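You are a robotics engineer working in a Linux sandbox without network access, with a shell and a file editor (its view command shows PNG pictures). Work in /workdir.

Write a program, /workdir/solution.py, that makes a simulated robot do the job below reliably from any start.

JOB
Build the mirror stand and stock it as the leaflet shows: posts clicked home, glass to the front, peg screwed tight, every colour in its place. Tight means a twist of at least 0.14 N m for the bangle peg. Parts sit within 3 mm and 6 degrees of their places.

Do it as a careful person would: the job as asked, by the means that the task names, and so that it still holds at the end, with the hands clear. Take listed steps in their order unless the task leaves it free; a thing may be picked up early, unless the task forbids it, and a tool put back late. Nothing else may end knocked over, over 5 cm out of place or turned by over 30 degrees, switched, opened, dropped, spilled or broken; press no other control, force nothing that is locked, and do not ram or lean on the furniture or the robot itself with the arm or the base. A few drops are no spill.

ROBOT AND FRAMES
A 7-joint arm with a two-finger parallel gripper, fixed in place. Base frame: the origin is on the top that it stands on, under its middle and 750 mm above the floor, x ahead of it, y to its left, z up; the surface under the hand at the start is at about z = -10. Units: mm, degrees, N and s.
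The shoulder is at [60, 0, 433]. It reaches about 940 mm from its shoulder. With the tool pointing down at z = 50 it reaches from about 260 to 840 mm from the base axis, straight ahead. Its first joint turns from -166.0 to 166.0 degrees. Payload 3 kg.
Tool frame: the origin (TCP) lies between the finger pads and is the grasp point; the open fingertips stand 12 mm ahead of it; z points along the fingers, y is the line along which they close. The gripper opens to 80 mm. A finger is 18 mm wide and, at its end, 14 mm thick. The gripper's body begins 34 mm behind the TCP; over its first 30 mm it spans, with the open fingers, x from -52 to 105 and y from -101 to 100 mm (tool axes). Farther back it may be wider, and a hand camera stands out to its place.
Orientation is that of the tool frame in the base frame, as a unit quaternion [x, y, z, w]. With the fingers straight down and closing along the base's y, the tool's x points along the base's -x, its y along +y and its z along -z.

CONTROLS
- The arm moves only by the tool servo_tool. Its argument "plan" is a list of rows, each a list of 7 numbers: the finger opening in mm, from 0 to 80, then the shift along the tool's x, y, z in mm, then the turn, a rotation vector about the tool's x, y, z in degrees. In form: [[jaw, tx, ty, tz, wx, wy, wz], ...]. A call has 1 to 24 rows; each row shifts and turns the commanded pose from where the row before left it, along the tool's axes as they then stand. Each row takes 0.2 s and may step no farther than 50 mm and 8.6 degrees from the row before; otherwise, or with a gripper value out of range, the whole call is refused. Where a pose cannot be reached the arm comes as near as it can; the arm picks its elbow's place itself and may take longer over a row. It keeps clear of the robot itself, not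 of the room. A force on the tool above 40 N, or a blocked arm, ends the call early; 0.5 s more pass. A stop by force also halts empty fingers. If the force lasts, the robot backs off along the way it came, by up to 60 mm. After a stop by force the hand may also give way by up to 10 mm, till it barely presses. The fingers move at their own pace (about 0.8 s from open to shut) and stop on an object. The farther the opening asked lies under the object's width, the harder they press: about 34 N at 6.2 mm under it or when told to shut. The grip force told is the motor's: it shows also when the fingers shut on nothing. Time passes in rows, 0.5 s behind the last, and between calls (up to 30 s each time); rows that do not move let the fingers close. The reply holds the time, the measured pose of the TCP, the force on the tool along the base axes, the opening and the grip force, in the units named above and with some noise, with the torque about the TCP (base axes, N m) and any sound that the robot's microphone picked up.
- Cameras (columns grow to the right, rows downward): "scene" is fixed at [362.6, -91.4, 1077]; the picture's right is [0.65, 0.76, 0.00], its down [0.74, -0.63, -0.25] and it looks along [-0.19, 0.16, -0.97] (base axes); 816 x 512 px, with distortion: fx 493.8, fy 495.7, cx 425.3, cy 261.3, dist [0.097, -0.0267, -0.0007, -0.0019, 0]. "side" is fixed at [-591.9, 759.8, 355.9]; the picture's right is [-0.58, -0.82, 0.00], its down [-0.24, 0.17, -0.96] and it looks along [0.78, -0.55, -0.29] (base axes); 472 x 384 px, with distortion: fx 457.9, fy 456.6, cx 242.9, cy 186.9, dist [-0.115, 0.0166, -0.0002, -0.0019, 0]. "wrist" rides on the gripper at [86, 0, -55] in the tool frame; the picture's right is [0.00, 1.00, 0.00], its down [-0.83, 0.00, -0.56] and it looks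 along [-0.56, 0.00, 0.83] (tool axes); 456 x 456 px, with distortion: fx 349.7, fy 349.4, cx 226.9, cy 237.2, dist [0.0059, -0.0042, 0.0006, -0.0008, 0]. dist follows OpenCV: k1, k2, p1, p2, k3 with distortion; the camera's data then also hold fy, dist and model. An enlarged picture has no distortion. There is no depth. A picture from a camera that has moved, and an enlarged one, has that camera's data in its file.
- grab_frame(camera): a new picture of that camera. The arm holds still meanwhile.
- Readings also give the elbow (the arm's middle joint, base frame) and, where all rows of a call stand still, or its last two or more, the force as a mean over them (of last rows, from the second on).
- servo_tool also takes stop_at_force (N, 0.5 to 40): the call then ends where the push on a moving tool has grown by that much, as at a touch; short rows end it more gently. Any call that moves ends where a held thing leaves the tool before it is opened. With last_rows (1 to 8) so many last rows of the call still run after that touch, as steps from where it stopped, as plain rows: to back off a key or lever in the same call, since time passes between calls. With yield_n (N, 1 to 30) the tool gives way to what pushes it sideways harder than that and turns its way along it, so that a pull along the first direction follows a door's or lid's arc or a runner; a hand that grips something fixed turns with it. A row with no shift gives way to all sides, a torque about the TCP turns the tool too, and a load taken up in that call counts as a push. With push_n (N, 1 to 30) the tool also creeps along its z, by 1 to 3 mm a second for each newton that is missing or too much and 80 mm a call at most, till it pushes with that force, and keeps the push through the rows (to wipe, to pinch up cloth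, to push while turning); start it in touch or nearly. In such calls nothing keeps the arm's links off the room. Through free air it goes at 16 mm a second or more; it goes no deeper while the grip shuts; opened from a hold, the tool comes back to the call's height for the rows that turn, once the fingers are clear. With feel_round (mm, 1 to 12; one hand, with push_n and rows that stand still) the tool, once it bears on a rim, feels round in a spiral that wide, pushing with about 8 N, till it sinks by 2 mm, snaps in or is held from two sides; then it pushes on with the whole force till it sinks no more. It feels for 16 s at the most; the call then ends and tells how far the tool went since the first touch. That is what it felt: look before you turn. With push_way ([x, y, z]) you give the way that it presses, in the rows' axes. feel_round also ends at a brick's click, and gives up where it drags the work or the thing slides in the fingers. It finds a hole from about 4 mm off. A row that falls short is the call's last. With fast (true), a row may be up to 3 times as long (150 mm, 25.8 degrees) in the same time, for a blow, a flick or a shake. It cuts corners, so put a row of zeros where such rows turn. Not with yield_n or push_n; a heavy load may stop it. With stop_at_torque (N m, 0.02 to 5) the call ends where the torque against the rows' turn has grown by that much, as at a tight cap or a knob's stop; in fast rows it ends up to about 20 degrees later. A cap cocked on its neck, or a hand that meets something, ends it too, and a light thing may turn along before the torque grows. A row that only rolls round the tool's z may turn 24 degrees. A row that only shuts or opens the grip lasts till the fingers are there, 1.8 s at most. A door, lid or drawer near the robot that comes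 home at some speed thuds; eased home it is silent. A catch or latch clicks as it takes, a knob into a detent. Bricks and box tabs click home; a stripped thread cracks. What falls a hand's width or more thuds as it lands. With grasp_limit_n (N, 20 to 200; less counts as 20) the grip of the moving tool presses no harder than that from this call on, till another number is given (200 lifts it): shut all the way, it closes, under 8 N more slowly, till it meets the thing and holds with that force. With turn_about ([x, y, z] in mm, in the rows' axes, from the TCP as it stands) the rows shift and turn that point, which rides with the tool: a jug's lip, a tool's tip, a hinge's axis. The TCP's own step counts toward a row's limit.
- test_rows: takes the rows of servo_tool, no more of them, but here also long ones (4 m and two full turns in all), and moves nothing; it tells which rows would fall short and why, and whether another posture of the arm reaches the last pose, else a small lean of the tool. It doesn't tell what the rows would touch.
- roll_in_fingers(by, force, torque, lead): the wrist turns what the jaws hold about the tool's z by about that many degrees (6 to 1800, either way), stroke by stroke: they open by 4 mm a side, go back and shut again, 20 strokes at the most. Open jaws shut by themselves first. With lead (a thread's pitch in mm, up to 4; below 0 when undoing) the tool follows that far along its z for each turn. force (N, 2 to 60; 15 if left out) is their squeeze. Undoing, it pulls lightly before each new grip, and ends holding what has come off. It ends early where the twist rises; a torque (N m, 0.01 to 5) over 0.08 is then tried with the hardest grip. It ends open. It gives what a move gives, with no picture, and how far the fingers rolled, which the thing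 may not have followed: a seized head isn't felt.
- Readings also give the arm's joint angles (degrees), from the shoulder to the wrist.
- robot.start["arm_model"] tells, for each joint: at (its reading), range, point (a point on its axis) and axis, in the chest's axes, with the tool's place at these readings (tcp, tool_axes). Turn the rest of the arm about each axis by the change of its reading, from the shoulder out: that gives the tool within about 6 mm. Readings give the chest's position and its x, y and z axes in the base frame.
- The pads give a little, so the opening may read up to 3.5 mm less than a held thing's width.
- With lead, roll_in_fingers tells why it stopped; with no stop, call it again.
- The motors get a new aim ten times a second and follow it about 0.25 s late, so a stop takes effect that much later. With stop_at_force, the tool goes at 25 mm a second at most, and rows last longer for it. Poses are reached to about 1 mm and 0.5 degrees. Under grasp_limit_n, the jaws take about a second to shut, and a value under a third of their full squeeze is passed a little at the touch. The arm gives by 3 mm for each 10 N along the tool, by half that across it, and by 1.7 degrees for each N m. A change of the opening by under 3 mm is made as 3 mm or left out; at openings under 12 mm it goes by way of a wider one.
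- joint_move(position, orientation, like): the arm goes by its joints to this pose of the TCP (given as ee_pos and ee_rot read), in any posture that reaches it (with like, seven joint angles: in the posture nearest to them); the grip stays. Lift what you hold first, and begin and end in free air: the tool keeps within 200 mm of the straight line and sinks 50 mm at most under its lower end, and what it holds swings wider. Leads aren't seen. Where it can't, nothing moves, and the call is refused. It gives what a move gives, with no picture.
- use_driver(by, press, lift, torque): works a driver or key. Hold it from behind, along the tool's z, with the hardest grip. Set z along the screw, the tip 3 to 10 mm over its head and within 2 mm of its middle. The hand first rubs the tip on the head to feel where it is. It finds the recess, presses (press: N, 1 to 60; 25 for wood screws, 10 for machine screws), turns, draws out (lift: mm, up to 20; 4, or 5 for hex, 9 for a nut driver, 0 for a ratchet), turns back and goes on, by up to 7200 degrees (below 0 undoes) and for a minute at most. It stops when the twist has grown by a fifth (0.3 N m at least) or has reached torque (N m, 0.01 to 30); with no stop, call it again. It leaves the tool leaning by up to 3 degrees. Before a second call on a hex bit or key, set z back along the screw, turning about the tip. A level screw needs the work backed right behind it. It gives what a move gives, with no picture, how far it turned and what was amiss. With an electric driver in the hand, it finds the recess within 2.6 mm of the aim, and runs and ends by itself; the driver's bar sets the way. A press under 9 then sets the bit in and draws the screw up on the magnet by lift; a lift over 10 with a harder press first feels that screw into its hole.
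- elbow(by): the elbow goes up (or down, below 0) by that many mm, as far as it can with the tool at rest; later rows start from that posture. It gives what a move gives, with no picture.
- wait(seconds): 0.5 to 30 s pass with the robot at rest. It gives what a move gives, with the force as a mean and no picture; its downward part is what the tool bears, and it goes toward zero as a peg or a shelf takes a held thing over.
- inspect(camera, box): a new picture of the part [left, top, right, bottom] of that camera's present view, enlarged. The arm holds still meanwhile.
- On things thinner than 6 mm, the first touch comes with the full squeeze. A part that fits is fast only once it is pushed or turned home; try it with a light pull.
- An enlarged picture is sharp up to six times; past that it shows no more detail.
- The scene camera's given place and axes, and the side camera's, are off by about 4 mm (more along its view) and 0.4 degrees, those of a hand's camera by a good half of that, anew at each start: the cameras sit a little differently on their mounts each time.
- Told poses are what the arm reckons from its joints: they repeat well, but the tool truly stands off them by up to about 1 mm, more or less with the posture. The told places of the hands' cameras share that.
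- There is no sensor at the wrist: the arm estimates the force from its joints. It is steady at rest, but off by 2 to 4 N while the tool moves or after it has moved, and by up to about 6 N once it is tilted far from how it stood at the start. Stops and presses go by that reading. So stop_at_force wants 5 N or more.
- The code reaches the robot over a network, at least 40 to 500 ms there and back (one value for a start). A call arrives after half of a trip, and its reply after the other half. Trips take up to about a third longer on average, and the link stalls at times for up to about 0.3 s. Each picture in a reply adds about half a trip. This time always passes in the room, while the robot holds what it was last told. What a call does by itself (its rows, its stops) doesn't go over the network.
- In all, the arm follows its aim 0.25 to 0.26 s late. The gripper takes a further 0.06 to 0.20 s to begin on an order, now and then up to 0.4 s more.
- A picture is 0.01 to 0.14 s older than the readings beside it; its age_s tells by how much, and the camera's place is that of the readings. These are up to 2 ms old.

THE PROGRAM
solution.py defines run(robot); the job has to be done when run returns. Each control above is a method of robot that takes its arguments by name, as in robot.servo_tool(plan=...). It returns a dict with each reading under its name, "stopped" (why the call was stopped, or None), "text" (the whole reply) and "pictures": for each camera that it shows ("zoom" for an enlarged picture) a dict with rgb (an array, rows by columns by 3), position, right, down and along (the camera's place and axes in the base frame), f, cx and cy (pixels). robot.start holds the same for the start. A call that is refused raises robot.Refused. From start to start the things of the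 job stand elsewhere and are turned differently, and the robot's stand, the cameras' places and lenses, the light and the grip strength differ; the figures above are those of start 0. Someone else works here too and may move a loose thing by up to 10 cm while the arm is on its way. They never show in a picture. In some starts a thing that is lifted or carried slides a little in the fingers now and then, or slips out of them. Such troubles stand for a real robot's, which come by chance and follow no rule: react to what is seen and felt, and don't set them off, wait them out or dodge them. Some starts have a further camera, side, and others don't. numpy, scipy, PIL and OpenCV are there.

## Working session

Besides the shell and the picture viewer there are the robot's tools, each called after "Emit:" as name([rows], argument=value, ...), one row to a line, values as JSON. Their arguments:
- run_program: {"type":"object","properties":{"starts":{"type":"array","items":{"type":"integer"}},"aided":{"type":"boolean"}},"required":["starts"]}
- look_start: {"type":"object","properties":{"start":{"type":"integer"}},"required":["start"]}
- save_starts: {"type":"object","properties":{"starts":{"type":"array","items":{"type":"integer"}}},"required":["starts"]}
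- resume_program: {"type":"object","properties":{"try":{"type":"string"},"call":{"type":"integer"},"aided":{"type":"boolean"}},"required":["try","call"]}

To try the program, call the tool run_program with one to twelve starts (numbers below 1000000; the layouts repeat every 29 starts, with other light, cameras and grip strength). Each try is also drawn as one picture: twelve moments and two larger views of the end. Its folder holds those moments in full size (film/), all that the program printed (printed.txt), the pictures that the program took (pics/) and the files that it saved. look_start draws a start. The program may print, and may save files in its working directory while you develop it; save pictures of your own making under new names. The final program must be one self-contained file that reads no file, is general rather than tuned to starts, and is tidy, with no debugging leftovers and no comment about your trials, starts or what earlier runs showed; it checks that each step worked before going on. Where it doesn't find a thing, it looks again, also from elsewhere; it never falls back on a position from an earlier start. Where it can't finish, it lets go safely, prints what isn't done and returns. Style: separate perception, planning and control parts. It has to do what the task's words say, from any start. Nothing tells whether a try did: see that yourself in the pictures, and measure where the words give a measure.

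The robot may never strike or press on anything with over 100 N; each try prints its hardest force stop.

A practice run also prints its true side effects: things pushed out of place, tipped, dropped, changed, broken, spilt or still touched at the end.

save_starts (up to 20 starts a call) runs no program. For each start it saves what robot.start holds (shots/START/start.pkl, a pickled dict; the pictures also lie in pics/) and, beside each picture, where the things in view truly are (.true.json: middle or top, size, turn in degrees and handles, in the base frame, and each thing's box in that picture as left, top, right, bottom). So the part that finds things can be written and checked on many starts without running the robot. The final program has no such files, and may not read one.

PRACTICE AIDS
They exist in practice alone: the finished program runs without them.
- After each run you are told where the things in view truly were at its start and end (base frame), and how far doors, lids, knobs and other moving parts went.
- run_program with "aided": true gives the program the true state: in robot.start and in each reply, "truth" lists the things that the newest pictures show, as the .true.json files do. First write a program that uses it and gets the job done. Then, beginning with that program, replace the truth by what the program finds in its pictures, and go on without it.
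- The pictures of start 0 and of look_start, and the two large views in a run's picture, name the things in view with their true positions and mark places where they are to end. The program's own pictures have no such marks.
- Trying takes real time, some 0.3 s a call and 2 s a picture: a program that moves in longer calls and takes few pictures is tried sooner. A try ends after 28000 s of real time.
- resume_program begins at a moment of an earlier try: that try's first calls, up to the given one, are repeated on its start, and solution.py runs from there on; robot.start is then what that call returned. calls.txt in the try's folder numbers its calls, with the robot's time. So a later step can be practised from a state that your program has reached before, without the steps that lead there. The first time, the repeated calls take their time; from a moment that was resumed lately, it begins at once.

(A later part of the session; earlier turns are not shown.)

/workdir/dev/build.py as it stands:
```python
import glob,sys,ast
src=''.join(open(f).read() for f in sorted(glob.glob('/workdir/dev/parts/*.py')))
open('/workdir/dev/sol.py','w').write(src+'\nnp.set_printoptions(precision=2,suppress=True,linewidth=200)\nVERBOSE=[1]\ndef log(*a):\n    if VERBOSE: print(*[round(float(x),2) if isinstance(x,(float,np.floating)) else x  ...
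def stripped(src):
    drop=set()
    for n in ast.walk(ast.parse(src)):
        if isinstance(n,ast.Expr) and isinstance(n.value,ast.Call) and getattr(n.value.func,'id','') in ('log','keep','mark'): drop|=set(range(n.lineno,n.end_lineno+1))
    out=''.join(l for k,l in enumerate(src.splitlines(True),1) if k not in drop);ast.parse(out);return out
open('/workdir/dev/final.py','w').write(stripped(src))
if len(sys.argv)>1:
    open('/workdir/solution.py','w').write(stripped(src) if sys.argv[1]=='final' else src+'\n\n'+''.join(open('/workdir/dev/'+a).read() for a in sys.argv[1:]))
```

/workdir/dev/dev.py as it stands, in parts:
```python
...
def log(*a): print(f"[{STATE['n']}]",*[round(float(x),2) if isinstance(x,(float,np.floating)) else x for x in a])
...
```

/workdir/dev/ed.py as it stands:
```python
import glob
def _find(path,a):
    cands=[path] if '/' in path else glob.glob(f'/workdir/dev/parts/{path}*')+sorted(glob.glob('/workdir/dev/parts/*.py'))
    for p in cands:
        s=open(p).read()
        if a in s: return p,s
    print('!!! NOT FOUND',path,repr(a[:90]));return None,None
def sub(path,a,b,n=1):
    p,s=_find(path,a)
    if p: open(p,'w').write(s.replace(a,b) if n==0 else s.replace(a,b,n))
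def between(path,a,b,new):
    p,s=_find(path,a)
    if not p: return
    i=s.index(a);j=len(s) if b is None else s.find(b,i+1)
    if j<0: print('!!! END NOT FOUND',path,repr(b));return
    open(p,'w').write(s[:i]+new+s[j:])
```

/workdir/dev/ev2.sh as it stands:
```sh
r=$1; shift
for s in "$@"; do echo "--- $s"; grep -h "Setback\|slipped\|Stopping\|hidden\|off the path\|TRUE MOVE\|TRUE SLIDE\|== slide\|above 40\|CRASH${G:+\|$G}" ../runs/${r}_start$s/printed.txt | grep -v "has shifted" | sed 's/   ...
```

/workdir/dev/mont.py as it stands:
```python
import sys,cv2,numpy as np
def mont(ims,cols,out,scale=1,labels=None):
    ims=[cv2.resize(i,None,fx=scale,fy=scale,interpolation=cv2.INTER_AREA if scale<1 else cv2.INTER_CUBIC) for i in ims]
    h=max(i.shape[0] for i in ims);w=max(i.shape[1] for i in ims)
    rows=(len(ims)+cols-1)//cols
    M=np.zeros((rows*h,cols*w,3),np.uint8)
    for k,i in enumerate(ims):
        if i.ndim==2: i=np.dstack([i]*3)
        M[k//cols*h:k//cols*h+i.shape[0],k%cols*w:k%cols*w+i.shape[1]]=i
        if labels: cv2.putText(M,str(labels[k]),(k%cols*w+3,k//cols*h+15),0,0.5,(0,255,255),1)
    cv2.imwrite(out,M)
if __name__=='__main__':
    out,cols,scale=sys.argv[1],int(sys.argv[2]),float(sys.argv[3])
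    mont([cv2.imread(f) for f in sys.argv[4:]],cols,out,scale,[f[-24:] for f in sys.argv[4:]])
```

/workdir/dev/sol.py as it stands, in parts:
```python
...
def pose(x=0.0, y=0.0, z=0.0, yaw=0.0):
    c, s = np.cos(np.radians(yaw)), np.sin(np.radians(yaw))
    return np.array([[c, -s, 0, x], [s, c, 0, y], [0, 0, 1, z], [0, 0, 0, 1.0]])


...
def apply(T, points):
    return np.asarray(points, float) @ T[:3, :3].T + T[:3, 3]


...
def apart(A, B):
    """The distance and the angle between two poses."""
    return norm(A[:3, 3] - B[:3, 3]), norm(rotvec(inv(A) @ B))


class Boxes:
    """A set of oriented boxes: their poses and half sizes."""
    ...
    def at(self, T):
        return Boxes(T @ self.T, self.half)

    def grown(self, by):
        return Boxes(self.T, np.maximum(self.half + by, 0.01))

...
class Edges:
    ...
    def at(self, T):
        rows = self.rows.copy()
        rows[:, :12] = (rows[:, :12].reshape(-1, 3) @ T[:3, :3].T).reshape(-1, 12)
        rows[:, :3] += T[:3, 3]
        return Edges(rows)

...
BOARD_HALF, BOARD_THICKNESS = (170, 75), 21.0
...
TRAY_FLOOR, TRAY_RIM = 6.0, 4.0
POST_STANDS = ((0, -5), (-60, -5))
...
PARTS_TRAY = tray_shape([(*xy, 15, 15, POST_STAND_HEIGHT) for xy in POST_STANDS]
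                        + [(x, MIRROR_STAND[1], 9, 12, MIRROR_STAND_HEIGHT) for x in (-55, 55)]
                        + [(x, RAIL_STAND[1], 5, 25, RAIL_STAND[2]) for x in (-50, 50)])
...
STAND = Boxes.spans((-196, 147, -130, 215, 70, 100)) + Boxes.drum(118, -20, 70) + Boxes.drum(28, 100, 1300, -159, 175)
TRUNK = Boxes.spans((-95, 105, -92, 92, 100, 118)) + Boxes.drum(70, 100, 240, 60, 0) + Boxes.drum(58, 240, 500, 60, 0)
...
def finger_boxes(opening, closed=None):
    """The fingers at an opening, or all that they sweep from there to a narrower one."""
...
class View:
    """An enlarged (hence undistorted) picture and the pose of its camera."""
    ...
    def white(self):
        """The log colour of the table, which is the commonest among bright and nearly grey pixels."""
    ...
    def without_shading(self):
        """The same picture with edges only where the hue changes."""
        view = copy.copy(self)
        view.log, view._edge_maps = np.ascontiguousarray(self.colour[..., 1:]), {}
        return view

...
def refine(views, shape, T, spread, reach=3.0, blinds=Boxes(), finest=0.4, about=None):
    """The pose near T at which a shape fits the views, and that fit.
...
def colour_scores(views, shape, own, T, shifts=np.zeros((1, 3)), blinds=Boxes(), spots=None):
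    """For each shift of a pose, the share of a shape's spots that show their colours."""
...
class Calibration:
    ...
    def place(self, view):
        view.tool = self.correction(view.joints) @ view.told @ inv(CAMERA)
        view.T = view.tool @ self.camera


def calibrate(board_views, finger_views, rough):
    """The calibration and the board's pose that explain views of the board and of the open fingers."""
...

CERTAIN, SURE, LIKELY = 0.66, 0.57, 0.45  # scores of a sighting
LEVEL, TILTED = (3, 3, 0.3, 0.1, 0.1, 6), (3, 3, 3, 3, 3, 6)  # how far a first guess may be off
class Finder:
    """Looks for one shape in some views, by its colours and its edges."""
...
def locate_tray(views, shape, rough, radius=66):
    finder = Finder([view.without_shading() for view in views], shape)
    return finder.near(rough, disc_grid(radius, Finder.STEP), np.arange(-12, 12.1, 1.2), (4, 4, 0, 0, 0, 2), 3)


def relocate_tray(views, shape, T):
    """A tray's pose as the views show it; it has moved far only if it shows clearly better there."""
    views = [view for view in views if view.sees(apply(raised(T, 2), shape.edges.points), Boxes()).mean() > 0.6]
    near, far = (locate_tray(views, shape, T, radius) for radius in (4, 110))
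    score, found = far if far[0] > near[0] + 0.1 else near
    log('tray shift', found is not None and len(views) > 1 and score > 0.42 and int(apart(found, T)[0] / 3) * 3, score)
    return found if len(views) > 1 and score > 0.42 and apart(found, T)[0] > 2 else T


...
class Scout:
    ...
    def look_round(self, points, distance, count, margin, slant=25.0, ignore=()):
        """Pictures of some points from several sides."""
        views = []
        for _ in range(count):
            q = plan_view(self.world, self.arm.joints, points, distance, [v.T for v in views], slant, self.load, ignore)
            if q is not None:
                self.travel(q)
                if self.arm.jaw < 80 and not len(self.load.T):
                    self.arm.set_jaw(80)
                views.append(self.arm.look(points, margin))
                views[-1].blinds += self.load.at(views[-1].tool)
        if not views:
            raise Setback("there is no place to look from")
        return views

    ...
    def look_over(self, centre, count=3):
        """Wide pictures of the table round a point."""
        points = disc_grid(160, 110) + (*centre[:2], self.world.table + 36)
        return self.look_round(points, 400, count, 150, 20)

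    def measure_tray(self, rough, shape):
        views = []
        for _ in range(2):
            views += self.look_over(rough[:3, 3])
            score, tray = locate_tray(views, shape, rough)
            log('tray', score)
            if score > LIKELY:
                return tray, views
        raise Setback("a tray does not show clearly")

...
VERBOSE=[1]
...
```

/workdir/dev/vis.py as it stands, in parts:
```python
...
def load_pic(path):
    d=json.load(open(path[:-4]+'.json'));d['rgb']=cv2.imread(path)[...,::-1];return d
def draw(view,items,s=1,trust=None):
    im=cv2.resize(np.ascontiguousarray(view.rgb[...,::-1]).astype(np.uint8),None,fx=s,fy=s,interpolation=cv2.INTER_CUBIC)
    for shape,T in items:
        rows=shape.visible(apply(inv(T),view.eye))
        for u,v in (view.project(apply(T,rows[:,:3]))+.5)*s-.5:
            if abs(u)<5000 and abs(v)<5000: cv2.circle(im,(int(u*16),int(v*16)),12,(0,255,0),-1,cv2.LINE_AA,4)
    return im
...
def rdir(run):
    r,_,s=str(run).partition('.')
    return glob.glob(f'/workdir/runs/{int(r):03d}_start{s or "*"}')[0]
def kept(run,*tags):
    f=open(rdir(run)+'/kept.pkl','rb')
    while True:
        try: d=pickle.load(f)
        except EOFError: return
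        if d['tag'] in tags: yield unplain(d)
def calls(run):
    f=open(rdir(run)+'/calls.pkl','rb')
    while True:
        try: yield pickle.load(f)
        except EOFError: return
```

```bash
cd /workdir/dev && sed -n 100,122p parts/20_kit.py; grep -n "def look" -A28 parts/60_control.py; python3 - <<'EOF'
from vis import *
c=list(calls('69.266'))
print(len(c),type(c[43]));print(str(c[43])[:600])
EOF
```

```text
    (x, y), z = RACK_POCKET, (-BOARD_THICKNESS, 0)
    boxes = Boxes.spans((-170, 170, y + 18.3, 75, *z), (-170, 170, -75, y - 18.3, *z), (-170, x - 68.3, -75, 75, *z),
                        (x + 68.3, 170, -75, 75, *z), (-170, 170, -75, 75, -BOARD_THICKNESS, -POCKET_DEPTH))
    return Shape(edges + holes.at(pose(z=-CHAMFER)), boxes + Boxes.drum(4, 0, STUD_HEIGHT, *STUD))


def tray_shape(fittings):
    x, y = TRAY_HALF
    edges = Edges.rectangle(x, y, TRAY_RIM, trim=14, step=6) + Edges.rectangle(x, y, -TRAY_FLOOR, -UP, trim=14, step=6)
    spans = [(-x, x, -y, y, -TRAY_FLOOR, 0)]
    for s in (-1, 1):
        spans += [(s * x, s * (x - 4.5), -y + 4, y - 4, 0, TRAY_RIM),
                  (-x + 4, x - 4, s * y, s * (y - 4.5), 0, TRAY_RIM)]
    spans += [(cx - hx, cx + hx, cy - hy, cy + hy, 0, h) for cx, cy, hx, hy, h in fittings]
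    spots = [(a * (x - 4), b * (y - 4), 0) for a in np.linspace(-1, 1, 7) for b in np.linspace(-1, 1, 7)]
    return Shape(edges.outline(), Boxes.spans(*spans)).painted((0, 0, 0), {np.inf: "bamboo"}, spots=spots)


def leaflet_shape():
    w, h = LEAFLET_SIZE[0] / 2, LEAFLET_SIZE[1]
    front, edges = (0, -1, 0), Edges()
    for (x0, x1, z0, z1), step in (((-w, w, 5, h), 30), (LEAFLET_PANEL, 4)):
        corners = [(x0, 0, z0), (x1, 0, z0), (x1, 0, z1), (x0, 0, z1), (x0, 0, z0)]
139:    def look(self, points, margin=8.0):
140-        """An enlarged wrist picture of some points and a margin round them."""
141-        lens = self.lenses["wrist"]
142-        size = lens["rgb"].shape[0]
143-        p = apply(inv(self.tool @ self.calibration.camera), points)
144-        depth = np.maximum(p[:, 2:], 20)
145-        uv, pad = (lens["cx"], lens["cy"]) + lens["f"] * p[:, :2] / depth, lens["f"] * margin / depth
146-        low, high = np.clip((uv - pad).min(0), 0, size), np.clip((uv + pad).max(0), 0, size)
147-        side = int(np.clip((high - low).max(), size / 5, size))
148-        left, top = (int(v) for v in np.clip((low + high - side) / 2, 0, size - side))
149-        reply = self.call("inspect", camera="wrist", box=[left, top, left + side, top + side])
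150-        view = View(reply["pictures"]["zoom"], self.joints, self.cast)
151-        self.calibration.place(view)
152-        view.blinds = finger_boxes(self.width).grown(0.5).at(view.tool) + STAND + TRUNK
153-        return view
154-
155-    def overview(self, camera):
156-        """A camera's whole view."""
157-        height, width = self.lenses[camera]["rgb"].shape[:2]
158-        return View(self.call("inspect", camera=camera, box=[0, 0, width, height])["pictures"]["zoom"])
184 <class 'tuple'>
(44, 'inspect', {'camera': 'wrist', 'box': [0, 0, 456, 456]}, {'stopped': None, '1.00 times; it has an f, cx and cy of its own': '', 'truth': [{'name': 'mirror', 'centre': [826.0, 390.0, 66.0], 'size': [164.0, 6.0, 124.0], 'yaw': -126.0, 'tilt': 0, 'foot_top_z': [4.0, 128.0]}, {'name': 'top rail', 'centre': [676.0, 498.0, 18.0], 'size': [204.0, 22.0, 12.0], 'yaw': -126.0, 'tilt': 0, 'foot_top_z': [12.0, 24.0]}, {'name': 'bangle', 'centre': [329.0, -194.0, 12.0], 'size': [60.0, 60.0, 16.0], 'yaw': -139.0, 'tilt': 0, 'foot_top_z': [4.0, 20.0]}, {'name': 'lipstick rack', 'centre': [286.0, 2.0, 18
```

```bash
cd /workdir/dev && python3 build.py && cat > t266.py <<'EOF'
from vis import *
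VERBOSE.clear()
R='69.266'
k=next(kept(R,'calibration'));cal,board=calibrate(k['views'],k['fingers'],k['board'])
cast=np.median([v.white[1:] for v in k['views']],0)
C={c[0]:c for c in calls(R)}
def view(n):
    r=C[n][3];v=View(load_pic(rdir(R)+f'/pics/{n:03d}_zoom.png'),np.array(r['joint angles']),cast);cal.place(v)
    v.blinds=finger_boxes(80).grown(.5).at(v.tool)+STAND+TRUNK;return v
vs=[view(n) for n in (44,49,54,57)]
print([n for n in C if C[n][1]=='inspect' and 38<n<62])
vs=[view(n) for n in C if C[n][1]=='inspect' and 41<n<60 and glob.glob(rdir(R)+f'/pics/{n:03d}_zoom.png')]
print(len(vs))
EOF
python3 t266.py 2>&1 | tail -3; sed -n 38,62p ../runs/069_start266/calls.txt | cut -c1-100
```

```text
    r=C[n][3];v=View(load_pic(rdir(R)+f'/pics/{n:03d}_zoom.png'),np.array(r['joint angles']),cast);cal.place(v)
                                                                          ~^^^^^^^^^^^^^^^^
KeyError: 'joint angles'
38 58.4 s servo_tool
39 61.8 s servo_tool
40 61.8 s inspect
41 63.0 s test_rows
42 68.4 s servo_tool
43 69.3 s servo_tool
44 69.4 s inspect
45 69.6 s test_rows
46 73.2 s servo_tool
47 73.2 s inspect
48 73.4 s test_rows
49 77.6 s servo_tool
50 77.7 s inspect
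51 78.8 s test_rows
52 82.4 s servo_tool
53 82.5 s inspect
54 82.7 s test_rows
55 85.7 s servo_tool
56 85.7 s inspect
57 85.9 s test_rows
58 90.3 s servo_tool
59 90.3 s inspect
60 92.8 s servo_tool
61 93.8 s servo_tool
62 96.8 s joint_move
```

```bash
cd /workdir/dev && python3 - <<'EOF'
from vis import *
C={c[0]:c for c in calls('69.266')}
print([k for k in C[43][3]]);print([k for k in C[44][3]])
import os
print([n for n in C if C[n][1]=='inspect'][:24]);print(sorted(int(f[:3]) for f in os.listdir(rdir('69.266')+'/pics') if f.endswith('zoom.png'))[:24])
EOF
```

```text
['stopped', 'clock', 'ee_pos', 'ee_rot', 'force', 'torque', 'grip_width', 'grip_force', 'joint angles', 'elbow', "joints allow a turn about the tool's z of", 'chest position', 'chest axes', 'truth']
['stopped', '1.00 times; it has an f, cx and cy of its own', 'truth']
[3, 4, 7, 10, 13, 17, 20, 23, 24, 25, 28, 31, 36, 40, 44, 47, 50, 53, 56, 59, 63, 64, 67, 70]
[3, 4, 9, 12, 16, 21, 25, 28, 29, 30, 34, 38, 44, 49, 54, 57, 61, 65, 69, 72, 77, 78, 83, 86]
```

```bash
cd /workdir/dev && cat > rv.py <<'EOF'
from vis import *
import os
VERBOSE.clear()
def run_views(R,lo,hi):
    k=next(kept(R,'calibration'));cal,board=calibrate(k['views'],k['fingers'],k['board'])
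    cast=np.median([v.white[1:] for v in k['views']],0)
    C={c[0]:c for c in calls(R)}
    pic=dict(zip([n for n in C if C[n][1]=='inspect'],sorted(int(f.split('_')[0]) for f in os.listdir(rdir(R)+'/pics') if f.endswith('zoom.png'))))
    out=[]
    for n in pic:
        if lo<=n<=hi:
            r=next(C[m][3] for m in range(n,0,-1) if 'joint angles' in C[m][3])
            v=View(load_pic(rdir(R)+f'/pics/{pic[n]:03d}_zoom.png'),np.array(r['joint angles']),cast);cal.place(v)
            v.blinds=finger_boxes(80).grown(.5).at(v.tool)+STAND+TRUNK;out.append(v)
    return out,board
EOF
cat > t266.py <<'EOF'
from rv import *
vs,board=run_views('69.266',42,60)
print(POST_STANDS)
T=pose(780,497,board[2,3]-BOARD_THICKNESS+TRAY_FLOOR,-126)
T=T@pose(*-np.array(POST_STANDS[1]))
print(T[:3,3],apply(T,[(*p,0) for p in POST_STANDS]))
for v in (vs[:3],vs):
    sc,F=locate_tray(v,PARTS_TRAY,T);print(sc,apart(F,T))
f=Finder([v.without_shading() for v in vs],PARTS_TRAY)
for v in f.views:
    _,fit=refine([v],PARTS_TRAY,F,(.1,.1,0,0,0,.1),6,Boxes(),.8);print(fit.score,fit.strict_score,colour_scores([v],PARTS_TRAY,None,F))
cv2.imwrite('o.png',np.vstack([np.hstack([cv2.resize(draw(v,[(PARTS_TRAY,F)]),(520,520)) for v in vs[i:i+3]]) for i in (0,3)]))
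EOF
python3 t266.py
```

```text
((0, -5), (-60, -5))
[748.78 445.52   3.96] [[744.73 448.46   3.96]
 [780.   497.     3.96]]
0.43166874626974033 (np.float64(1.5116249828220862), np.float64(0.2977042641179646))
0.427902267958026 (np.float64(1.7542845917121832), np.float64(0.2215504018651647))
0.5540895587949654 0.5168399030045624 [0.44]
0.5990212782864003 0.44108153609453365 [0.58]
0.6234414574100575 0.4728494219804995 [0.59]
0.598896563096408 0.44403254580707946 [0.58]
0.5366351113224395 0.507297190981073 [0.44]
0.6038571224245858 0.44895563459196164 [0.57]
```

View /workdir/dev/o.png

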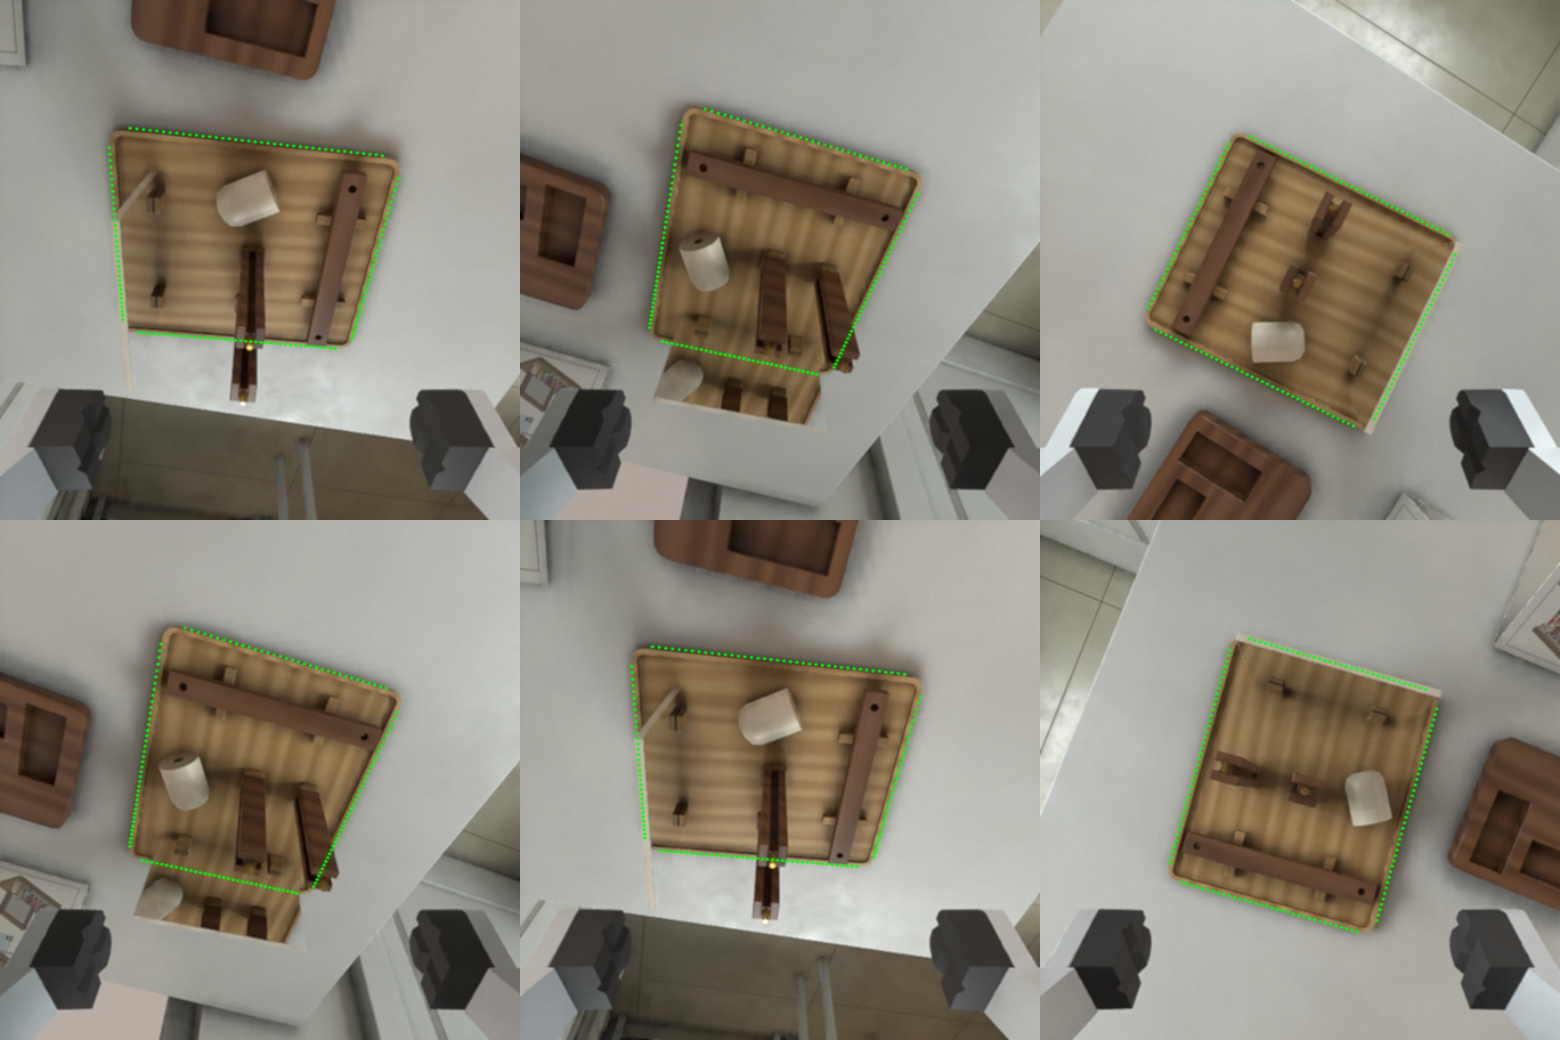

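```bash
cd /workdir/dev && cat > t266.py <<'EOF'
from rv import *
vs,board=run_views('69.266',42,60)
T=pose(780,497,board[2,3]-BOARD_THICKNESS+TRAY_FLOOR,-126)@pose(*-np.array(POST_STANDS[1]))
print([round(locate_tray(vs,PARTS_TRAY,T@pose(x,y,0,a))[0],2) for x,y,a in ((90,0,0),(-90,0,0),(0,90,0),(0,-90,0),(0,0,25),(0,0,90),(80,80,0),(76,0,0),(0,-76,0))])
for R in ('69.274','62.246','60.244'):
    k=next(kept(R,'survey'));T=k['world'].parts_tray;vs=k['views'][-3:]
    print(R,[round(locate_tray(vs,PARTS_TRAY,T@pose(x,y,0,a))[0],2) for x,y,a in ((0,0,0),(90,0,0),(-90,0,0),(0,90,0),(0,-90,0),(0,0,25),(0,0,90),(76,0,0))])
EOF
python3 t266.py | sed 's/np.float64//g'; N=60 bash ev2.sh 069 265 >/dev/null; grep -n "==\|Setback\|slipped" ../runs/069_start265/printed.txt | cut -c1-90
```

```text
[(0.1), (0.05), (0.22), (0.17), 0.0, (0.24), (0.01), (0.43), (0.23)]
69.274 [(0.49), (0.16), (0.07), (0.19), (0.28), 0.0, (0.18), (0.15)]
62.246 [(0.47), (0.17), (0.1), (0.31), (0.14), 0.0, (0.23), (0.29)]
60.244 [(0.47), (0.12), (0.08), (0.24), (0.2), (0.08), (0.27), (0.27)]
38:[82] == first post 0.08 0.06 lean 0.0 [  0.   0. 125.] h 0.0 [105.19  19.7   -0.1  153.
58:[114] == second post 0.08 0.09 lean 0.0 [  0.   0. 125.] h 0.0 [109.64  23.65  -0.42 14
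76:[141] == mirror 0.08 0.24 lean 0.0 [ 15.  -0. 105.] h 0.0 [ 92.92  27.16   0.31 143.44 
95:[178] == top rail 0.32 0.28 lean 0.0 [-25.   0.   9.] h 0.0 [ 111.45   42.64   -4.38  1
102:The top rail has slipped out of the hand.
103:Setback: the hand is empty
111:[218] == top rail 0.33 0.28 lean 0.0 [-25.   0.   9.] h 0.0 [ 111.33   42.89   -4.61  
127:[249] == bangle peg 0.07 2.05 lean 0.0 [ 0.  0. 33.] h 0.0 [ 98.79  37.8    0.01 154.7
159:[328] == brush holder 0.91 0.99 lean 7.0 [ 0.    0.37 46.98] h 0.0 [-18.05  38.3    0.
169:Setback: the arm was stopped on its way
171:The brush holder has slipped out of the hand.
252:[473] == brush holder 0.22 0.21 lean 7.0 [-0.   -0.37 30.98] h 0.0 [ -23.52   40.55   
254:Setback: the brush holder has shifted
256:[478] == lipstick rack 2.09 4.47 lean 0.0 [-63.65   0.    25.  ] h 9.0 [-29.56  41.17 
272:[512] == brush holder 4.23 4.24 lean 135.0 [ 0.   16.24 18.26] h 0.0 [-41.61  48.45  1
286:[551] == brush holder 1.55 0.78 lean 30.0 [ 0.   1.5 30.6] h 0.0 [-81.41  49.5   22.53
298:[578] == brush holder 0.89 0.99 lean 7.0 [ 0.    0.37 46.98] h 0.0 [-46.91  37.37   9.
315:[622] == pink lipstick 0.22 1.66 lean 7.0 [-0.   -0.37 52.98] h 8.0 [-10.87  31.97   6
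330:[651] == purple lipstick 0.2 1.67 lean 7.0 [ 0.37  0.   52.98] h 8.0 [  3.76  32.31  -
345:[677] == red lipstick 3.7 4.24 lean 90.0 [-7.  0. 64.] h 0.0 [ -13.17   49.3     4.31 
347:Setback: the red lipstick has shifted
349:[682] == red lipstick 3.72 4.24 lean 90.0 [-7.  0. 64.] h 0.0 [ -10.3    48.95    2.06
363:[710] == red lipstick 0.78 3.57 lean 0.0 [ 0.  0. 71.] h 17.0 [ -30.71   31.23   -0.04
386:[770] == yellow nail polish 0.08 0.06 lean 0.0 [ 0.  0. 55.] h 0.0 [  0.96  34.62  -0.
398:[796] == orange lipstick 6.47 6.46 lean 130.0 [-5.36  0.    5.5 ] h 1.0 [-67.51  69.18
412:[827] == orange lipstick 4.03 2.3 lean 50.0 [-5.36  0.   68.5 ] h 0.0 [-153.43   81.56
424:[862] == orange lipstick 0.84 3.53 lean 0.0 [ 0.  0. 71.] h 17.0 [101.72  33.6    6.57
440:[898] == yellow nail polish 1.03 2.23 lean 45.0 [-1.06  1.84 59.12] h 2.0 [ -31.43   4
456:[932] == teal nail polish 0.07 0.81 lean 0.0 [ 0.  0. 55.] h 0.0 [  6.69  33.24  -0.  
465:Setback: the arm was stopped on its way
466:The teal nail polish has slipped out of the hand.
481:[971] == teal nail polish 0.07 0.81 lean 0.0 [ 0.  0. 55.] h 0.0 [   6.84   33.12    0
496:[997] == bangle 0.28 1.98 lean 0.0 [ 0.  0. 18.] h 10.0 [ -0.21  46.51  -0.1  125.08  
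512:[1031] == white blusher brush 0.94 1.09 lean 45.0 [ 1.84  1.06 82.12] h 0.0 [   3.63  
527:[1061] == slide [469.89 -23.32  -0.66] [-42.29 -15.39   0.  ]
534:[1088] == black powder brush 1.58 0.99 lean 90.0 [-7.  0. 35.] h 0.0 [ 15.34  44.54   
546:[1115] == black powder brush 0.68 1.3 lean 90.0 [-3.  0. 80.] h 0.0 [ 91.79  40.89   4
```

```bash
cd /workdir/dev && python3 - <<'EOF'
from ed import *
sub('34','CERTAIN, SURE, LIKELY = 0.66, 0.57, 0.45  # scores of a sighting','CERTAIN, SURE, LIKELY, PARTLY_HIDDEN = 0.66, 0.57, 0.45, 0.36  # scores of a sighting')
sub('34','return found if len(views) > 1 and score > 0.42 and','return found if len(views) > 1 and score > PARTLY_HIDDEN and')
sub('62','''        views = []
        for _ in range(2):
            views += self.look_over(rough[:3, 3])''','''        views = []
        for least in (LIKELY, PARTLY_HIDDEN):
            views += self.look_over(rough[:3, 3])''')
sub('62','''            log('tray', score)
            if score > LIKELY:''','''            log('tray', score)
            if score > least:''')
EOF
python3 build.py dev.py
```

```text
(no output)
```

Emit:
run_program(starts=[266,275,276,277,278,279,280,281,282,283,284,285], aided=true)

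```text
start 266: the program ran to its end; ended at 1161 s after 777 calls; force stops 0; side effects: none; picture: runs/070_start266/film.png
truly, at the start (base frame, mm): mirror middle [826.0, 390.0, 66.0], turned -126.0 degrees; top rail middle [676.0, 498.0, 18.0], turned -126.0 degrees; bangle middle [329.0, -194.0, 12.0], turned -139.0 degrees; lipstick rack middle [286.0, 2.0, 18.0], turned -139.0 degrees; brush holder middle [224.0, -98.0, 26.0], turned -125.0 degrees; red lipstick middle [309.0, -140.0, 40.0], turned 25.0 degrees; pink lipstick middle [296.0, -77.0, 40.0], turned -74.0 degrees; orange lipstick middle [275.0, -153.0, 40.0], turned 131.0 degrees; purple lipstick middle [338.0, -35.0, 40.0], turned -139.0 degrees; teal nail polish middle [399.0, -61.0, 37.0], turned -139.0 degrees; yellow nail polish middle [354.0, -100.0, 37.0], turned -139.0 degrees; black powder brush middle [451.0, -132.0, 17.0], turned 134.0 degrees; white blusher brush middle [400.0, -146.0, 65.0], turned -139.0 degrees; grooved post middle [780.0, 497.0, 78.0], turned -126.0 degrees; grooved post middle [745.0, 449.0, 78.0], turned -126.0 degrees; bangle peg middle [715.0, 388.0, 24.0], turned -8.0 degrees
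truly, at the end (base frame, mm): mirror middle [599.0, 117.0, 82.0], turned -132.0 degrees; top rail middle [599.0, 117.0, 151.0], turned -132.0 degrees; bangle middle [454.0, 78.0, 28.0], turned -122.0 degrees; lipstick rack middle [554.0, 201.0, 22.0], turned -132.0 degrees; brush holder middle [633.0, 268.0, 30.0], turned -132.0 degrees; red lipstick middle [587.0, 237.0, 48.0], turned 137.0 degrees; pink lipstick middle [565.0, 213.0, 48.0], turned -42.0 degrees; orange lipstick middle [543.0, 189.0, 48.0], turned -132.0 degrees; purple lipstick middle [521.0, 165.0, 48.0], turned -133.0 degrees; teal nail polish middle [481.0, 140.0, 41.0], turned 163.0 degrees; yellow nail polish middle [517.0, 107.0, 41.0], turned -77.0 degrees; black powder brush middle [648.0, 255.0, 73.0], turned 52.0 degrees; white blusher brush middle [618.0, 282.0, 73.0], turned -57.0 degrees; grooved post middle [658.0, 182.0, 82.0], turned -132.0 degrees; grooved post middle [540.0, 52.0, 82.0], turned -132.0 degrees; bangle peg middle [455.0, 78.0, 46.0], turned 127.0 degrees
                                                                                                                                                                                                                                                                                                                                                                                                                                                                                                                                                                                                                                                                                                                                                                                                                                                                                                                                                                                                                                                                                                                                                                                                                                                                                                                                                                          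                                                                                                                                                                                                                                                                                                                                                                                                                                                                                                                                                                                                                                                                                                                                                                                                                                                                                                                                                                                                                                                                                                                                                                                                         
open: [] 1285 s

start 275: the program ran to its end; ended at 1017 s after 631 calls; force stops 0; side effects: none; picture: runs/070_start275/film.png
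truly, at the start (base frame, mm): mirror middle [-1.0, 417.0, 60.0], turned 3.0 degrees; top rail middle [7.0, 233.0, 12.0], turned 3.0 degrees; bangle middle [744.0, 435.0, 6.0], turned -3.0 degrees; lipstick rack middle [639.0, 264.0, 12.0], turned -3.0 degrees; brush holder middle [618.0, 155.0, 14.0], turned -159.0 degrees; red lipstick middle [756.0, 365.0, 34.0], turned 100.0 degrees; pink lipstick middle [583.0, 329.0, 34.0], turned -3.0 degrees; orange lipstick middle [700.0, 343.0, 34.0], turned 111.0 degrees; purple lipstick middle [628.0, 327.0, 34.0], turned -3.0 degrees; teal nail polish middle [601.0, 388.0, 31.0], turned -3.0 degrees; yellow nail polish middle [759.0, 314.0, 31.0], turned 37.0 degrees; black powder brush middle [594.0, 436.0, 59.0], turned -142.0 degrees; white blusher brush middle [660.0, 450.0, 59.0], turned -3.0 degrees; grooved post middle [-56.0, 315.0, 72.0], turned 3.0 degrees; grooved post middle [4.0, 317.0, 72.0], turned 3.0 degrees; bangle peg middle [74.0, 321.0, 24.0], turned -177.0 degrees
truly, at the end (base frame, mm): mirror middle [350.0, 411.0, 76.0], turned 1.0 degrees; top rail middle [351.0, 411.0, 145.0], turned 1.0 degrees; bangle middle [477.0, 334.0, 22.0], turned 163.0 degrees; lipstick rack middle [321.0, 320.0, 16.0], turned -178.0 degrees; brush holder middle [218.0, 330.0, 24.0], turned -179.0 degrees; red lipstick middle [272.0, 319.0, 42.0], turned 2.0 degrees; pink lipstick middle [305.0, 319.0, 42.0], turned 2.0 degrees; orange lipstick middle [337.0, 320.0, 42.0], turned 92.0 degrees; purple lipstick middle [370.0, 321.0, 42.0], turned 2.0 degrees; teal nail polish middle [415.0, 310.0, 35.0], turned -140.0 degrees; yellow nail polish middle [414.0, 358.0, 35.0], turned 68.0 degrees; black powder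 brush middle [218.0, 350.0, 67.0], turned 51.0 degrees; white blusher brush middle [218.0, 310.0, 67.0], turned -178.0 degrees; grooved post middle [263.0, 409.0, 76.0], turned 2.0 degrees; grooved post middle [439.0, 413.0, 76.0], turned 1.0 degrees; bangle peg middle [478.0, 334.0, 40.0], turned -68.0 degrees
                                                                                                                                                                                                                                                                                                                                                                                                                                                                                                                                                                                                                                                                                                                                                                                                                                                                                                                                                                                                                                                                                                                                                                                                                                                                                                                                                                                                                                                                                                                                                                                                                                                                                                                                                                                                                                                                                                                                                                                                                                                                                                                                                                      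                                                                                                                                                                                                                                                                                                                                                                                                             
open: [] 1144 s

start 276: the program ran to its end; ended at 1174 s after 698 calls; force stops 0; side effects: none; picture: runs/070_start276/film.png
truly, at the start (base frame, mm): mirror middle [381.0, 216.0, 63.0], turned -94.0 degrees; top rail middle [196.0, 230.0, 15.0], turned -94.0 degrees; bangle middle [320.0, -523.0, 9.0], turned -43.0 degrees; lipstick rack middle [51.0, -303.0, 9.0], turned 70.0 degrees; brush holder middle [210.0, -520.0, 24.0], turned -91.0 degrees; red lipstick middle [236.0, -442.0, 37.0], turned 98.0 degrees; pink lipstick middle [231.0, -344.0, 37.0], turned -126.0 degrees; orange lipstick middle [414.0, -571.0, 31.0], turned -163.0 degrees; purple lipstick middle [273.0, -361.0, 37.0], turned -57.0 degrees; teal nail polish middle [313.0, -368.0, 34.0], turned -92.0 degrees; yellow nail polish middle [312.0, -428.0, 34.0], turned -91.0 degrees; black powder brush middle [374.0, -338.0, 12.0], turned -37.0 degrees; white blusher brush middle [377.0, -424.0, 63.0], turned -91.0 degrees; grooved post middle [285.0, 284.0, 75.0], turned -94.0 degrees; grooved post middle [281.0, 224.0, 75.0], turned -94.0 degrees; bangle peg middle [276.0, 154.0, 27.0], turned 86.0 degrees
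truly, at the end (base frame, mm): mirror middle [393.0, -137.0, 79.0], turned -99.0 degrees; top rail middle [393.0, -137.0, 148.0], turned 81.0 degrees; bangle middle [295.0, -248.0, 25.0], turned 96.0 degrees; lipstick rack middle [309.0, -91.0, 19.0], turned 81.0 degrees; brush holder middle [338.0, 9.0, 28.0], turned 81.0 degrees; red lipstick middle [316.0, -42.0, 45.0], turned 81.0 degrees; pink lipstick middle [311.0, -75.0, 45.0], turned -99.0 degrees; orange lipstick middle [306.0, -108.0, 45.0], turned -99.0 degrees; purple lipstick middle [301.0, -141.0, 45.0], turned -99.0 degrees; teal nail polish middle [282.0, -182.0, 38.0], turned -26.0 degrees; yellow nail polish middle [329.0, -189.0, 38.0], turned -133.0 degrees; black powder brush middle [358.0, 5.0, 71.0], turned -20.0 degrees; white blusher brush middle [318.0, 12.0, 71.0], turned 36.0 degrees; grooved post middle [379.0, -223.0, 79.0], turned -99.0 degrees; grooved post middle [406.0, -49.0, 79.0], turned -98.0 degrees; bangle peg middle [295.0, -248.0, 43.0], turned 33.0 degrees
                                                                                                                                                                                                                                                                                                                                                                                                                                                                                                                                                                                                                                                                                                                                                                                                                                                                                                                                                                                                                                                                                                                                                                                                                                                                                                                                                                                 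                                                                                                                                                                                                                                                                                                                                                                                                                                                                                                                                                                                                                                                                                                                                                                                                                                                                                                                                                                                                                                                                                                                                                                                                  
open: [] 1237 s

start 277: the program ran to its end; ended at 1152 s after 713 calls; force stops 0; side effects: none; picture: runs/070_start277/film.png
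truly, at the start (base frame, mm): mirror middle [361.0, 45.0, 61.0], turned -90.0 degrees; top rail middle [176.0, 44.0, 13.0], turned -90.0 degrees; bangle middle [417.0, -674.0, 7.0], turned -87.0 degrees; lipstick rack middle [235.0, -589.0, 13.0], turned -87.0 degrees; brush holder middle [263.0, -698.0, 21.0], turned -87.0 degrees; red lipstick middle [313.0, -653.0, 35.0], turned -98.0 degrees; pink lipstick middle [296.0, -618.0, 35.0], turned 174.0 degrees; orange lipstick middle [351.0, -657.0, 35.0], turned -87.0 degrees; purple lipstick middle [407.0, -746.0, 29.0], turned 113.0 degrees; teal nail polish middle [355.0, -537.0, 32.0], turned -87.0 degrees; yellow nail polish middle [309.0, -524.0, 32.0], turned -75.0 degrees; black powder brush middle [419.0, -533.0, 60.0], turned -87.0 degrees; white blusher brush middle [423.0, -588.0, 60.0], turned -87.0 degrees; grooved post middle [260.0, 104.0, 73.0], turned -90.0 degrees; grooved post middle [261.0, 44.0, 73.0], turned -90.0 degrees; bangle peg middle [261.0, -26.0, 25.0], turned 90.0 degrees
truly, at the end (base frame, mm): mirror middle [391.0, -294.0, 77.0], turned -87.0 degrees; top rail middle [391.0, -294.0, 146.0], turned 93.0 degrees; bangle middle [318.0, -425.0, 23.0], turned -152.0 degrees; lipstick rack middle [299.0, -267.0, 17.0], turned 93.0 degrees; brush holder middle [308.0, -163.0, 25.0], turned 93.0 degrees; red lipstick middle [297.0, -218.0, 43.0], turned -87.0 degrees; pink lipstick middle [298.0, -251.0, 43.0], turned -177.0 degrees; orange lipstick middle [300.0, -283.0, 43.0], turned -177.0 degrees; purple lipstick middle [302.0, -316.0, 43.0], turned -177.0 degrees; teal nail polish middle [292.0, -362.0, 36.0], turned -10.0 degrees; yellow nail polish middle [339.0, -360.0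, 36.0], turned -101.0 degrees; black powder brush middle [327.0, -162.0, 68.0], turned -51.0 degrees; white blusher brush middle [288.0, -165.0, 68.0], turned 142.0 degrees; grooved post middle [386.0, -207.0, 77.0], turned -87.0 degrees; grooved post middle [396.0, -382.0, 77.0], turned 93.0 degrees; bangle peg middle [318.0, -424.0, 41.0], turned -173.0 degrees
                                                                                                                                                                                                                                                                                                                                                                                                                                                                                                                                                                                                                                                                                                                                                                                                                                                                                                                                                                                                                                                                                                                                                                                                                                                                                                                                                                                                                                                                                                                                                                                                                                                                                                                                                                                                                                                                                                                                                                                                                                                                                                                 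                                                                                                                                                                                                                                                                                                                                                                                                                                                                  
open: [] 1257 s

start 278: the program ran to its end; ended at 1293 s after 766 calls; force stops 1, the hardest at 40 N; side effects: none; picture: runs/070_start278/film.png
truly, at the start (base frame, mm): mirror middle [401.0, 366.0, 62.0], turned -84.0 degrees; top rail middle [217.0, 346.0, 14.0], turned -84.0 degrees; bangle middle [319.0, -371.0, 8.0], turned -98.0 degrees; lipstick rack middle [157.0, -252.0, 14.0], turned -98.0 degrees; brush holder middle [49.0, -237.0, 17.0], turned -40.0 degrees; red lipstick middle [214.0, -290.0, 36.0], turned -98.0 degrees; pink lipstick middle [323.0, -226.0, 36.0], turned 97.0 degrees; orange lipstick middle [195.0, -380.0, 36.0], turned 70.0 degrees; purple lipstick middle [200.0, -234.0, 36.0], turned -95.0 degrees; teal nail polish middle [256.0, -324.0, 33.0], turned -107.0 degrees; yellow nail polish middle [235.0, -390.0, 33.0], turned 170.0 degrees; black powder brush middle [480.0, -406.0, 6.0], turned 175.0 degrees; white blusher brush middle [341.0, -288.0, 62.0], turned -98.0 degrees; grooved post middle [295.0, 415.0, 75.0], turned -84.0 degrees; grooved post middle [301.0, 355.0, 75.0], turned -84.0 degrees; bangle peg middle [309.0, 286.0, 26.0], turned 96.0 degrees
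truly, at the end (base frame, mm): mirror middle [388.0, -8.0, 78.0], turned -97.0 degrees; top rail middle [389.0, -8.0, 148.0], turned 83.0 degrees; bangle middle [294.0, -122.0, 24.0], turned 15.0 degrees; lipstick rack middle [303.0, 35.0, 18.0], turned 83.0 degrees; brush holder middle [329.0, 136.0, 27.0], turned 83.0 degrees; red lipstick middle [309.0, 84.0, 44.0], turned -7.0 degrees; pink lipstick middle [305.0, 51.0, 44.0], turned 173.0 degrees; orange lipstick middle [301.0, 18.0, 44.0], turned 83.0 degrees; purple lipstick middle [297.0, -14.0, 44.0], turned -97.0 degrees; teal nail polish middle [280.0, -56.0, 37.0], turned -129.0 degrees; yellow nail polish middle [327.0, -62.0, 37.0], turned 104.0 degrees; black powder brush middle [349.0, 133.0, 70.0], turned 49.0 degrees; white blusher brush middle [310.0, 137.0, 70.0], turned -68.0 degrees; grooved post middle [400.0, 80.0, 79.0], turned -97.0 degrees; grooved post middle [378.0, -95.0, 79.0], turned -97.0 degrees; bangle peg middle [294.0, -121.0, 43.0], turned 136.0 degrees
                                                                                                                                                                                                                                                                                                                                                                                                                                                                                                                                                                                                                                                                                                                                                                                                                                                                                                                                                                                                                                                                                                                                                                                                                                                                                                                                                                                          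                                                                                                                                                                                                                                                                                                                                                                                                                                                                                                                                                                                                                                                                                                                                                                                                                                                                                                                                                                                                                                                                                                                                                                                         
open: [] 1373 s

start 279: the program ran to its end; ended at 393 s after 227 calls; force stops 0; side effects: none; picture: runs/070_start279/film.png
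truly, at the start (base frame, mm): mirror middle [844.0, -319.0, 59.0], turned -172.0 degrees; top rail middle [817.0, -136.0, 11.0], turned -172.0 degrees; bangle middle [138.0, -351.0, 5.0], turned -177.0 degrees; lipstick rack middle [293.0, -6.0, 5.0], turned -11.0 degrees; brush holder middle [114.0, -197.0, 19.0], turned -177.0 degrees; red lipstick middle [117.0, -294.0, 33.0], turned 10.0 degrees; pink lipstick middle [262.0, -217.0, 33.0], turned -128.0 degrees; orange lipstick middle [154.0, -285.0, 33.0], turned -177.0 degrees; purple lipstick middle [208.0, -246.0, 33.0], turned 73.0 degrees; teal nail polish middle [292.0, -260.0, 30.0], turned -157.0 degrees; yellow nail polish middle [214.0, -292.0, 30.0], turned -177.0 degrees; black powder brush middle [249.0, -439.0, 2.0], turned 69.0 degrees; white blusher brush middle [223.0, -356.0, 58.0], turned -177.0 degrees; grooved post middle [889.0, -211.0, 71.0], turned -172.0 degrees; grooved post middle [829.0, -220.0, 71.0], turned -172.0 degrees; bangle peg middle [760.0, -230.0, 23.0], turned 8.0 degrees
truly, at the end (base frame, mm): mirror middle [844.0, -319.0, 59.0], turned -172.0 degrees; top rail middle [817.0, -136.0, 11.0], turned -172.0 degrees; bangle middle [138.0, -351.0, 5.0], turned -177.0 degrees; lipstick rack middle [293.0, -6.0, 5.0], turned -11.0 degrees; brush holder middle [114.0, -197.0, 19.0], turned -177.0 degrees; red lipstick middle [117.0, -294.0, 33.0], turned 10.0 degrees; pink lipstick middle [262.0, -217.0, 33.0], turned -128.0 degrees; orange lipstick middle [154.0, -285.0, 33.0], turned -177.0 degrees; purple lipstick middle [208.0, -246.0, 33.0], turned 73.0 degrees; teal nail polish middle [292.0, -260.0, 30.0], turned -157.0 degrees; yellow nail polish middle [214.0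, -292.0, 30.0], turned -177.0 degrees; black powder brush middle [249.0, -439.0, 2.0], turned 69.0 degrees; white blusher brush middle [223.0, -356.0, 58.0], turned -177.0 degrees; grooved post middle [889.0, -211.0, 71.0], turned -172.0 degrees; grooved post middle [829.0, -220.0, 71.0], turned -172.0 degrees; bangle peg middle [760.0, -230.0, 23.0], turned 8.0 degrees
                                                                                                                                                                                                                                                                                                                                                                                                                                                                                                                                                                                                                                                                                                                                                                                                                                                                                                                                                                                                                                                                                                                                                                                                                                                                                                                                                                                                                                                                                                                                                                                                                                                                                                                                                                                                                                                                                                                                                                                                                                                                                                          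                                                                                                                                                                                                                                                                                                                                                                                                                                     
open: ['first post', 'second post', 'mirror'] 509 s

start 280: the program ran to its end; ended at 1231 s after 730 calls; force stops 0; side effects: none; picture: runs/070_start280/film.png
truly, at the start (base frame, mm): mirror middle [54.0, 506.0, 64.0], turned -50.0 degrees; top rail middle [-87.0, 387.0, 16.0], turned -50.0 degrees; bangle middle [536.0, -13.0, 10.0], turned -118.0 degrees; lipstick rack middle [220.0, -148.0, 10.0], turned 141.0 degrees; brush holder middle [438.0, -153.0, 24.0], turned -46.0 degrees; red lipstick middle [437.0, -86.0, 38.0], turned -151.0 degrees; pink lipstick middle [425.0, 37.0, 38.0], turned -108.0 degrees; orange lipstick middle [494.0, -80.0, 38.0], turned -168.0 degrees; purple lipstick middle [380.0, -35.0, 38.0], turned -46.0 degrees; teal nail polish middle [392.0, 8.0, 35.0], turned -57.0 degrees; yellow nail polish middle [426.0, -24.0, 35.0], turned 54.0 degrees; black powder brush middle [454.0, 119.0, 12.0], turned -77.0 degrees; white blusher brush middle [487.0, 34.0, 63.0], turned -46.0 degrees; grooved post middle [-61.0, 487.0, 76.0], turned -50.0 degrees; grooved post middle [-22.0, 442.0, 76.0], turned -50.0 degrees; bangle peg middle [23.0, 388.0, 28.0], turned 130.0 degrees
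truly, at the end (base frame, mm): mirror middle [295.0, 259.0, 80.0], turned -46.0 degrees; top rail middle [295.0, 258.0, 149.0], turned 134.0 degrees; bangle middle [324.0, 113.0, 26.0], turned -180.0 degrees; lipstick rack middle [208.0, 220.0, 20.0], turned 134.0 degrees; brush holder middle [147.0, 303.0, 28.0], turned 134.0 degrees; red lipstick middle [174.0, 255.0, 46.0], turned -136.0 degrees; pink lipstick middle [197.0, 232.0, 46.0], turned 134.0 degrees; orange lipstick middle [220.0, 208.0, 46.0], turned 134.0 degrees; purple lipstick middle [242.0, 184.0, 46.0], turned -46.0 degrees; teal nail polish middle [263.0, 143.0, 39.0], turned -135.0 degrees; yellow nail polish middle [298.0, 176.0, 39.0], turned 6.0 degrees; black powder brush middle [161.0, 317.0, 71.0], turned 100.0 degrees; white blusher brush middle [132.0, 289.0, 71.0], turned 74.0 degrees; grooved post middle [356.0, 195.0, 80.0], turned -46.0 degrees; grooved post middle [234.0, 322.0, 80.0], turned -46.0 degrees; bangle peg middle [324.0, 113.0, 44.0], turned 156.0 degrees
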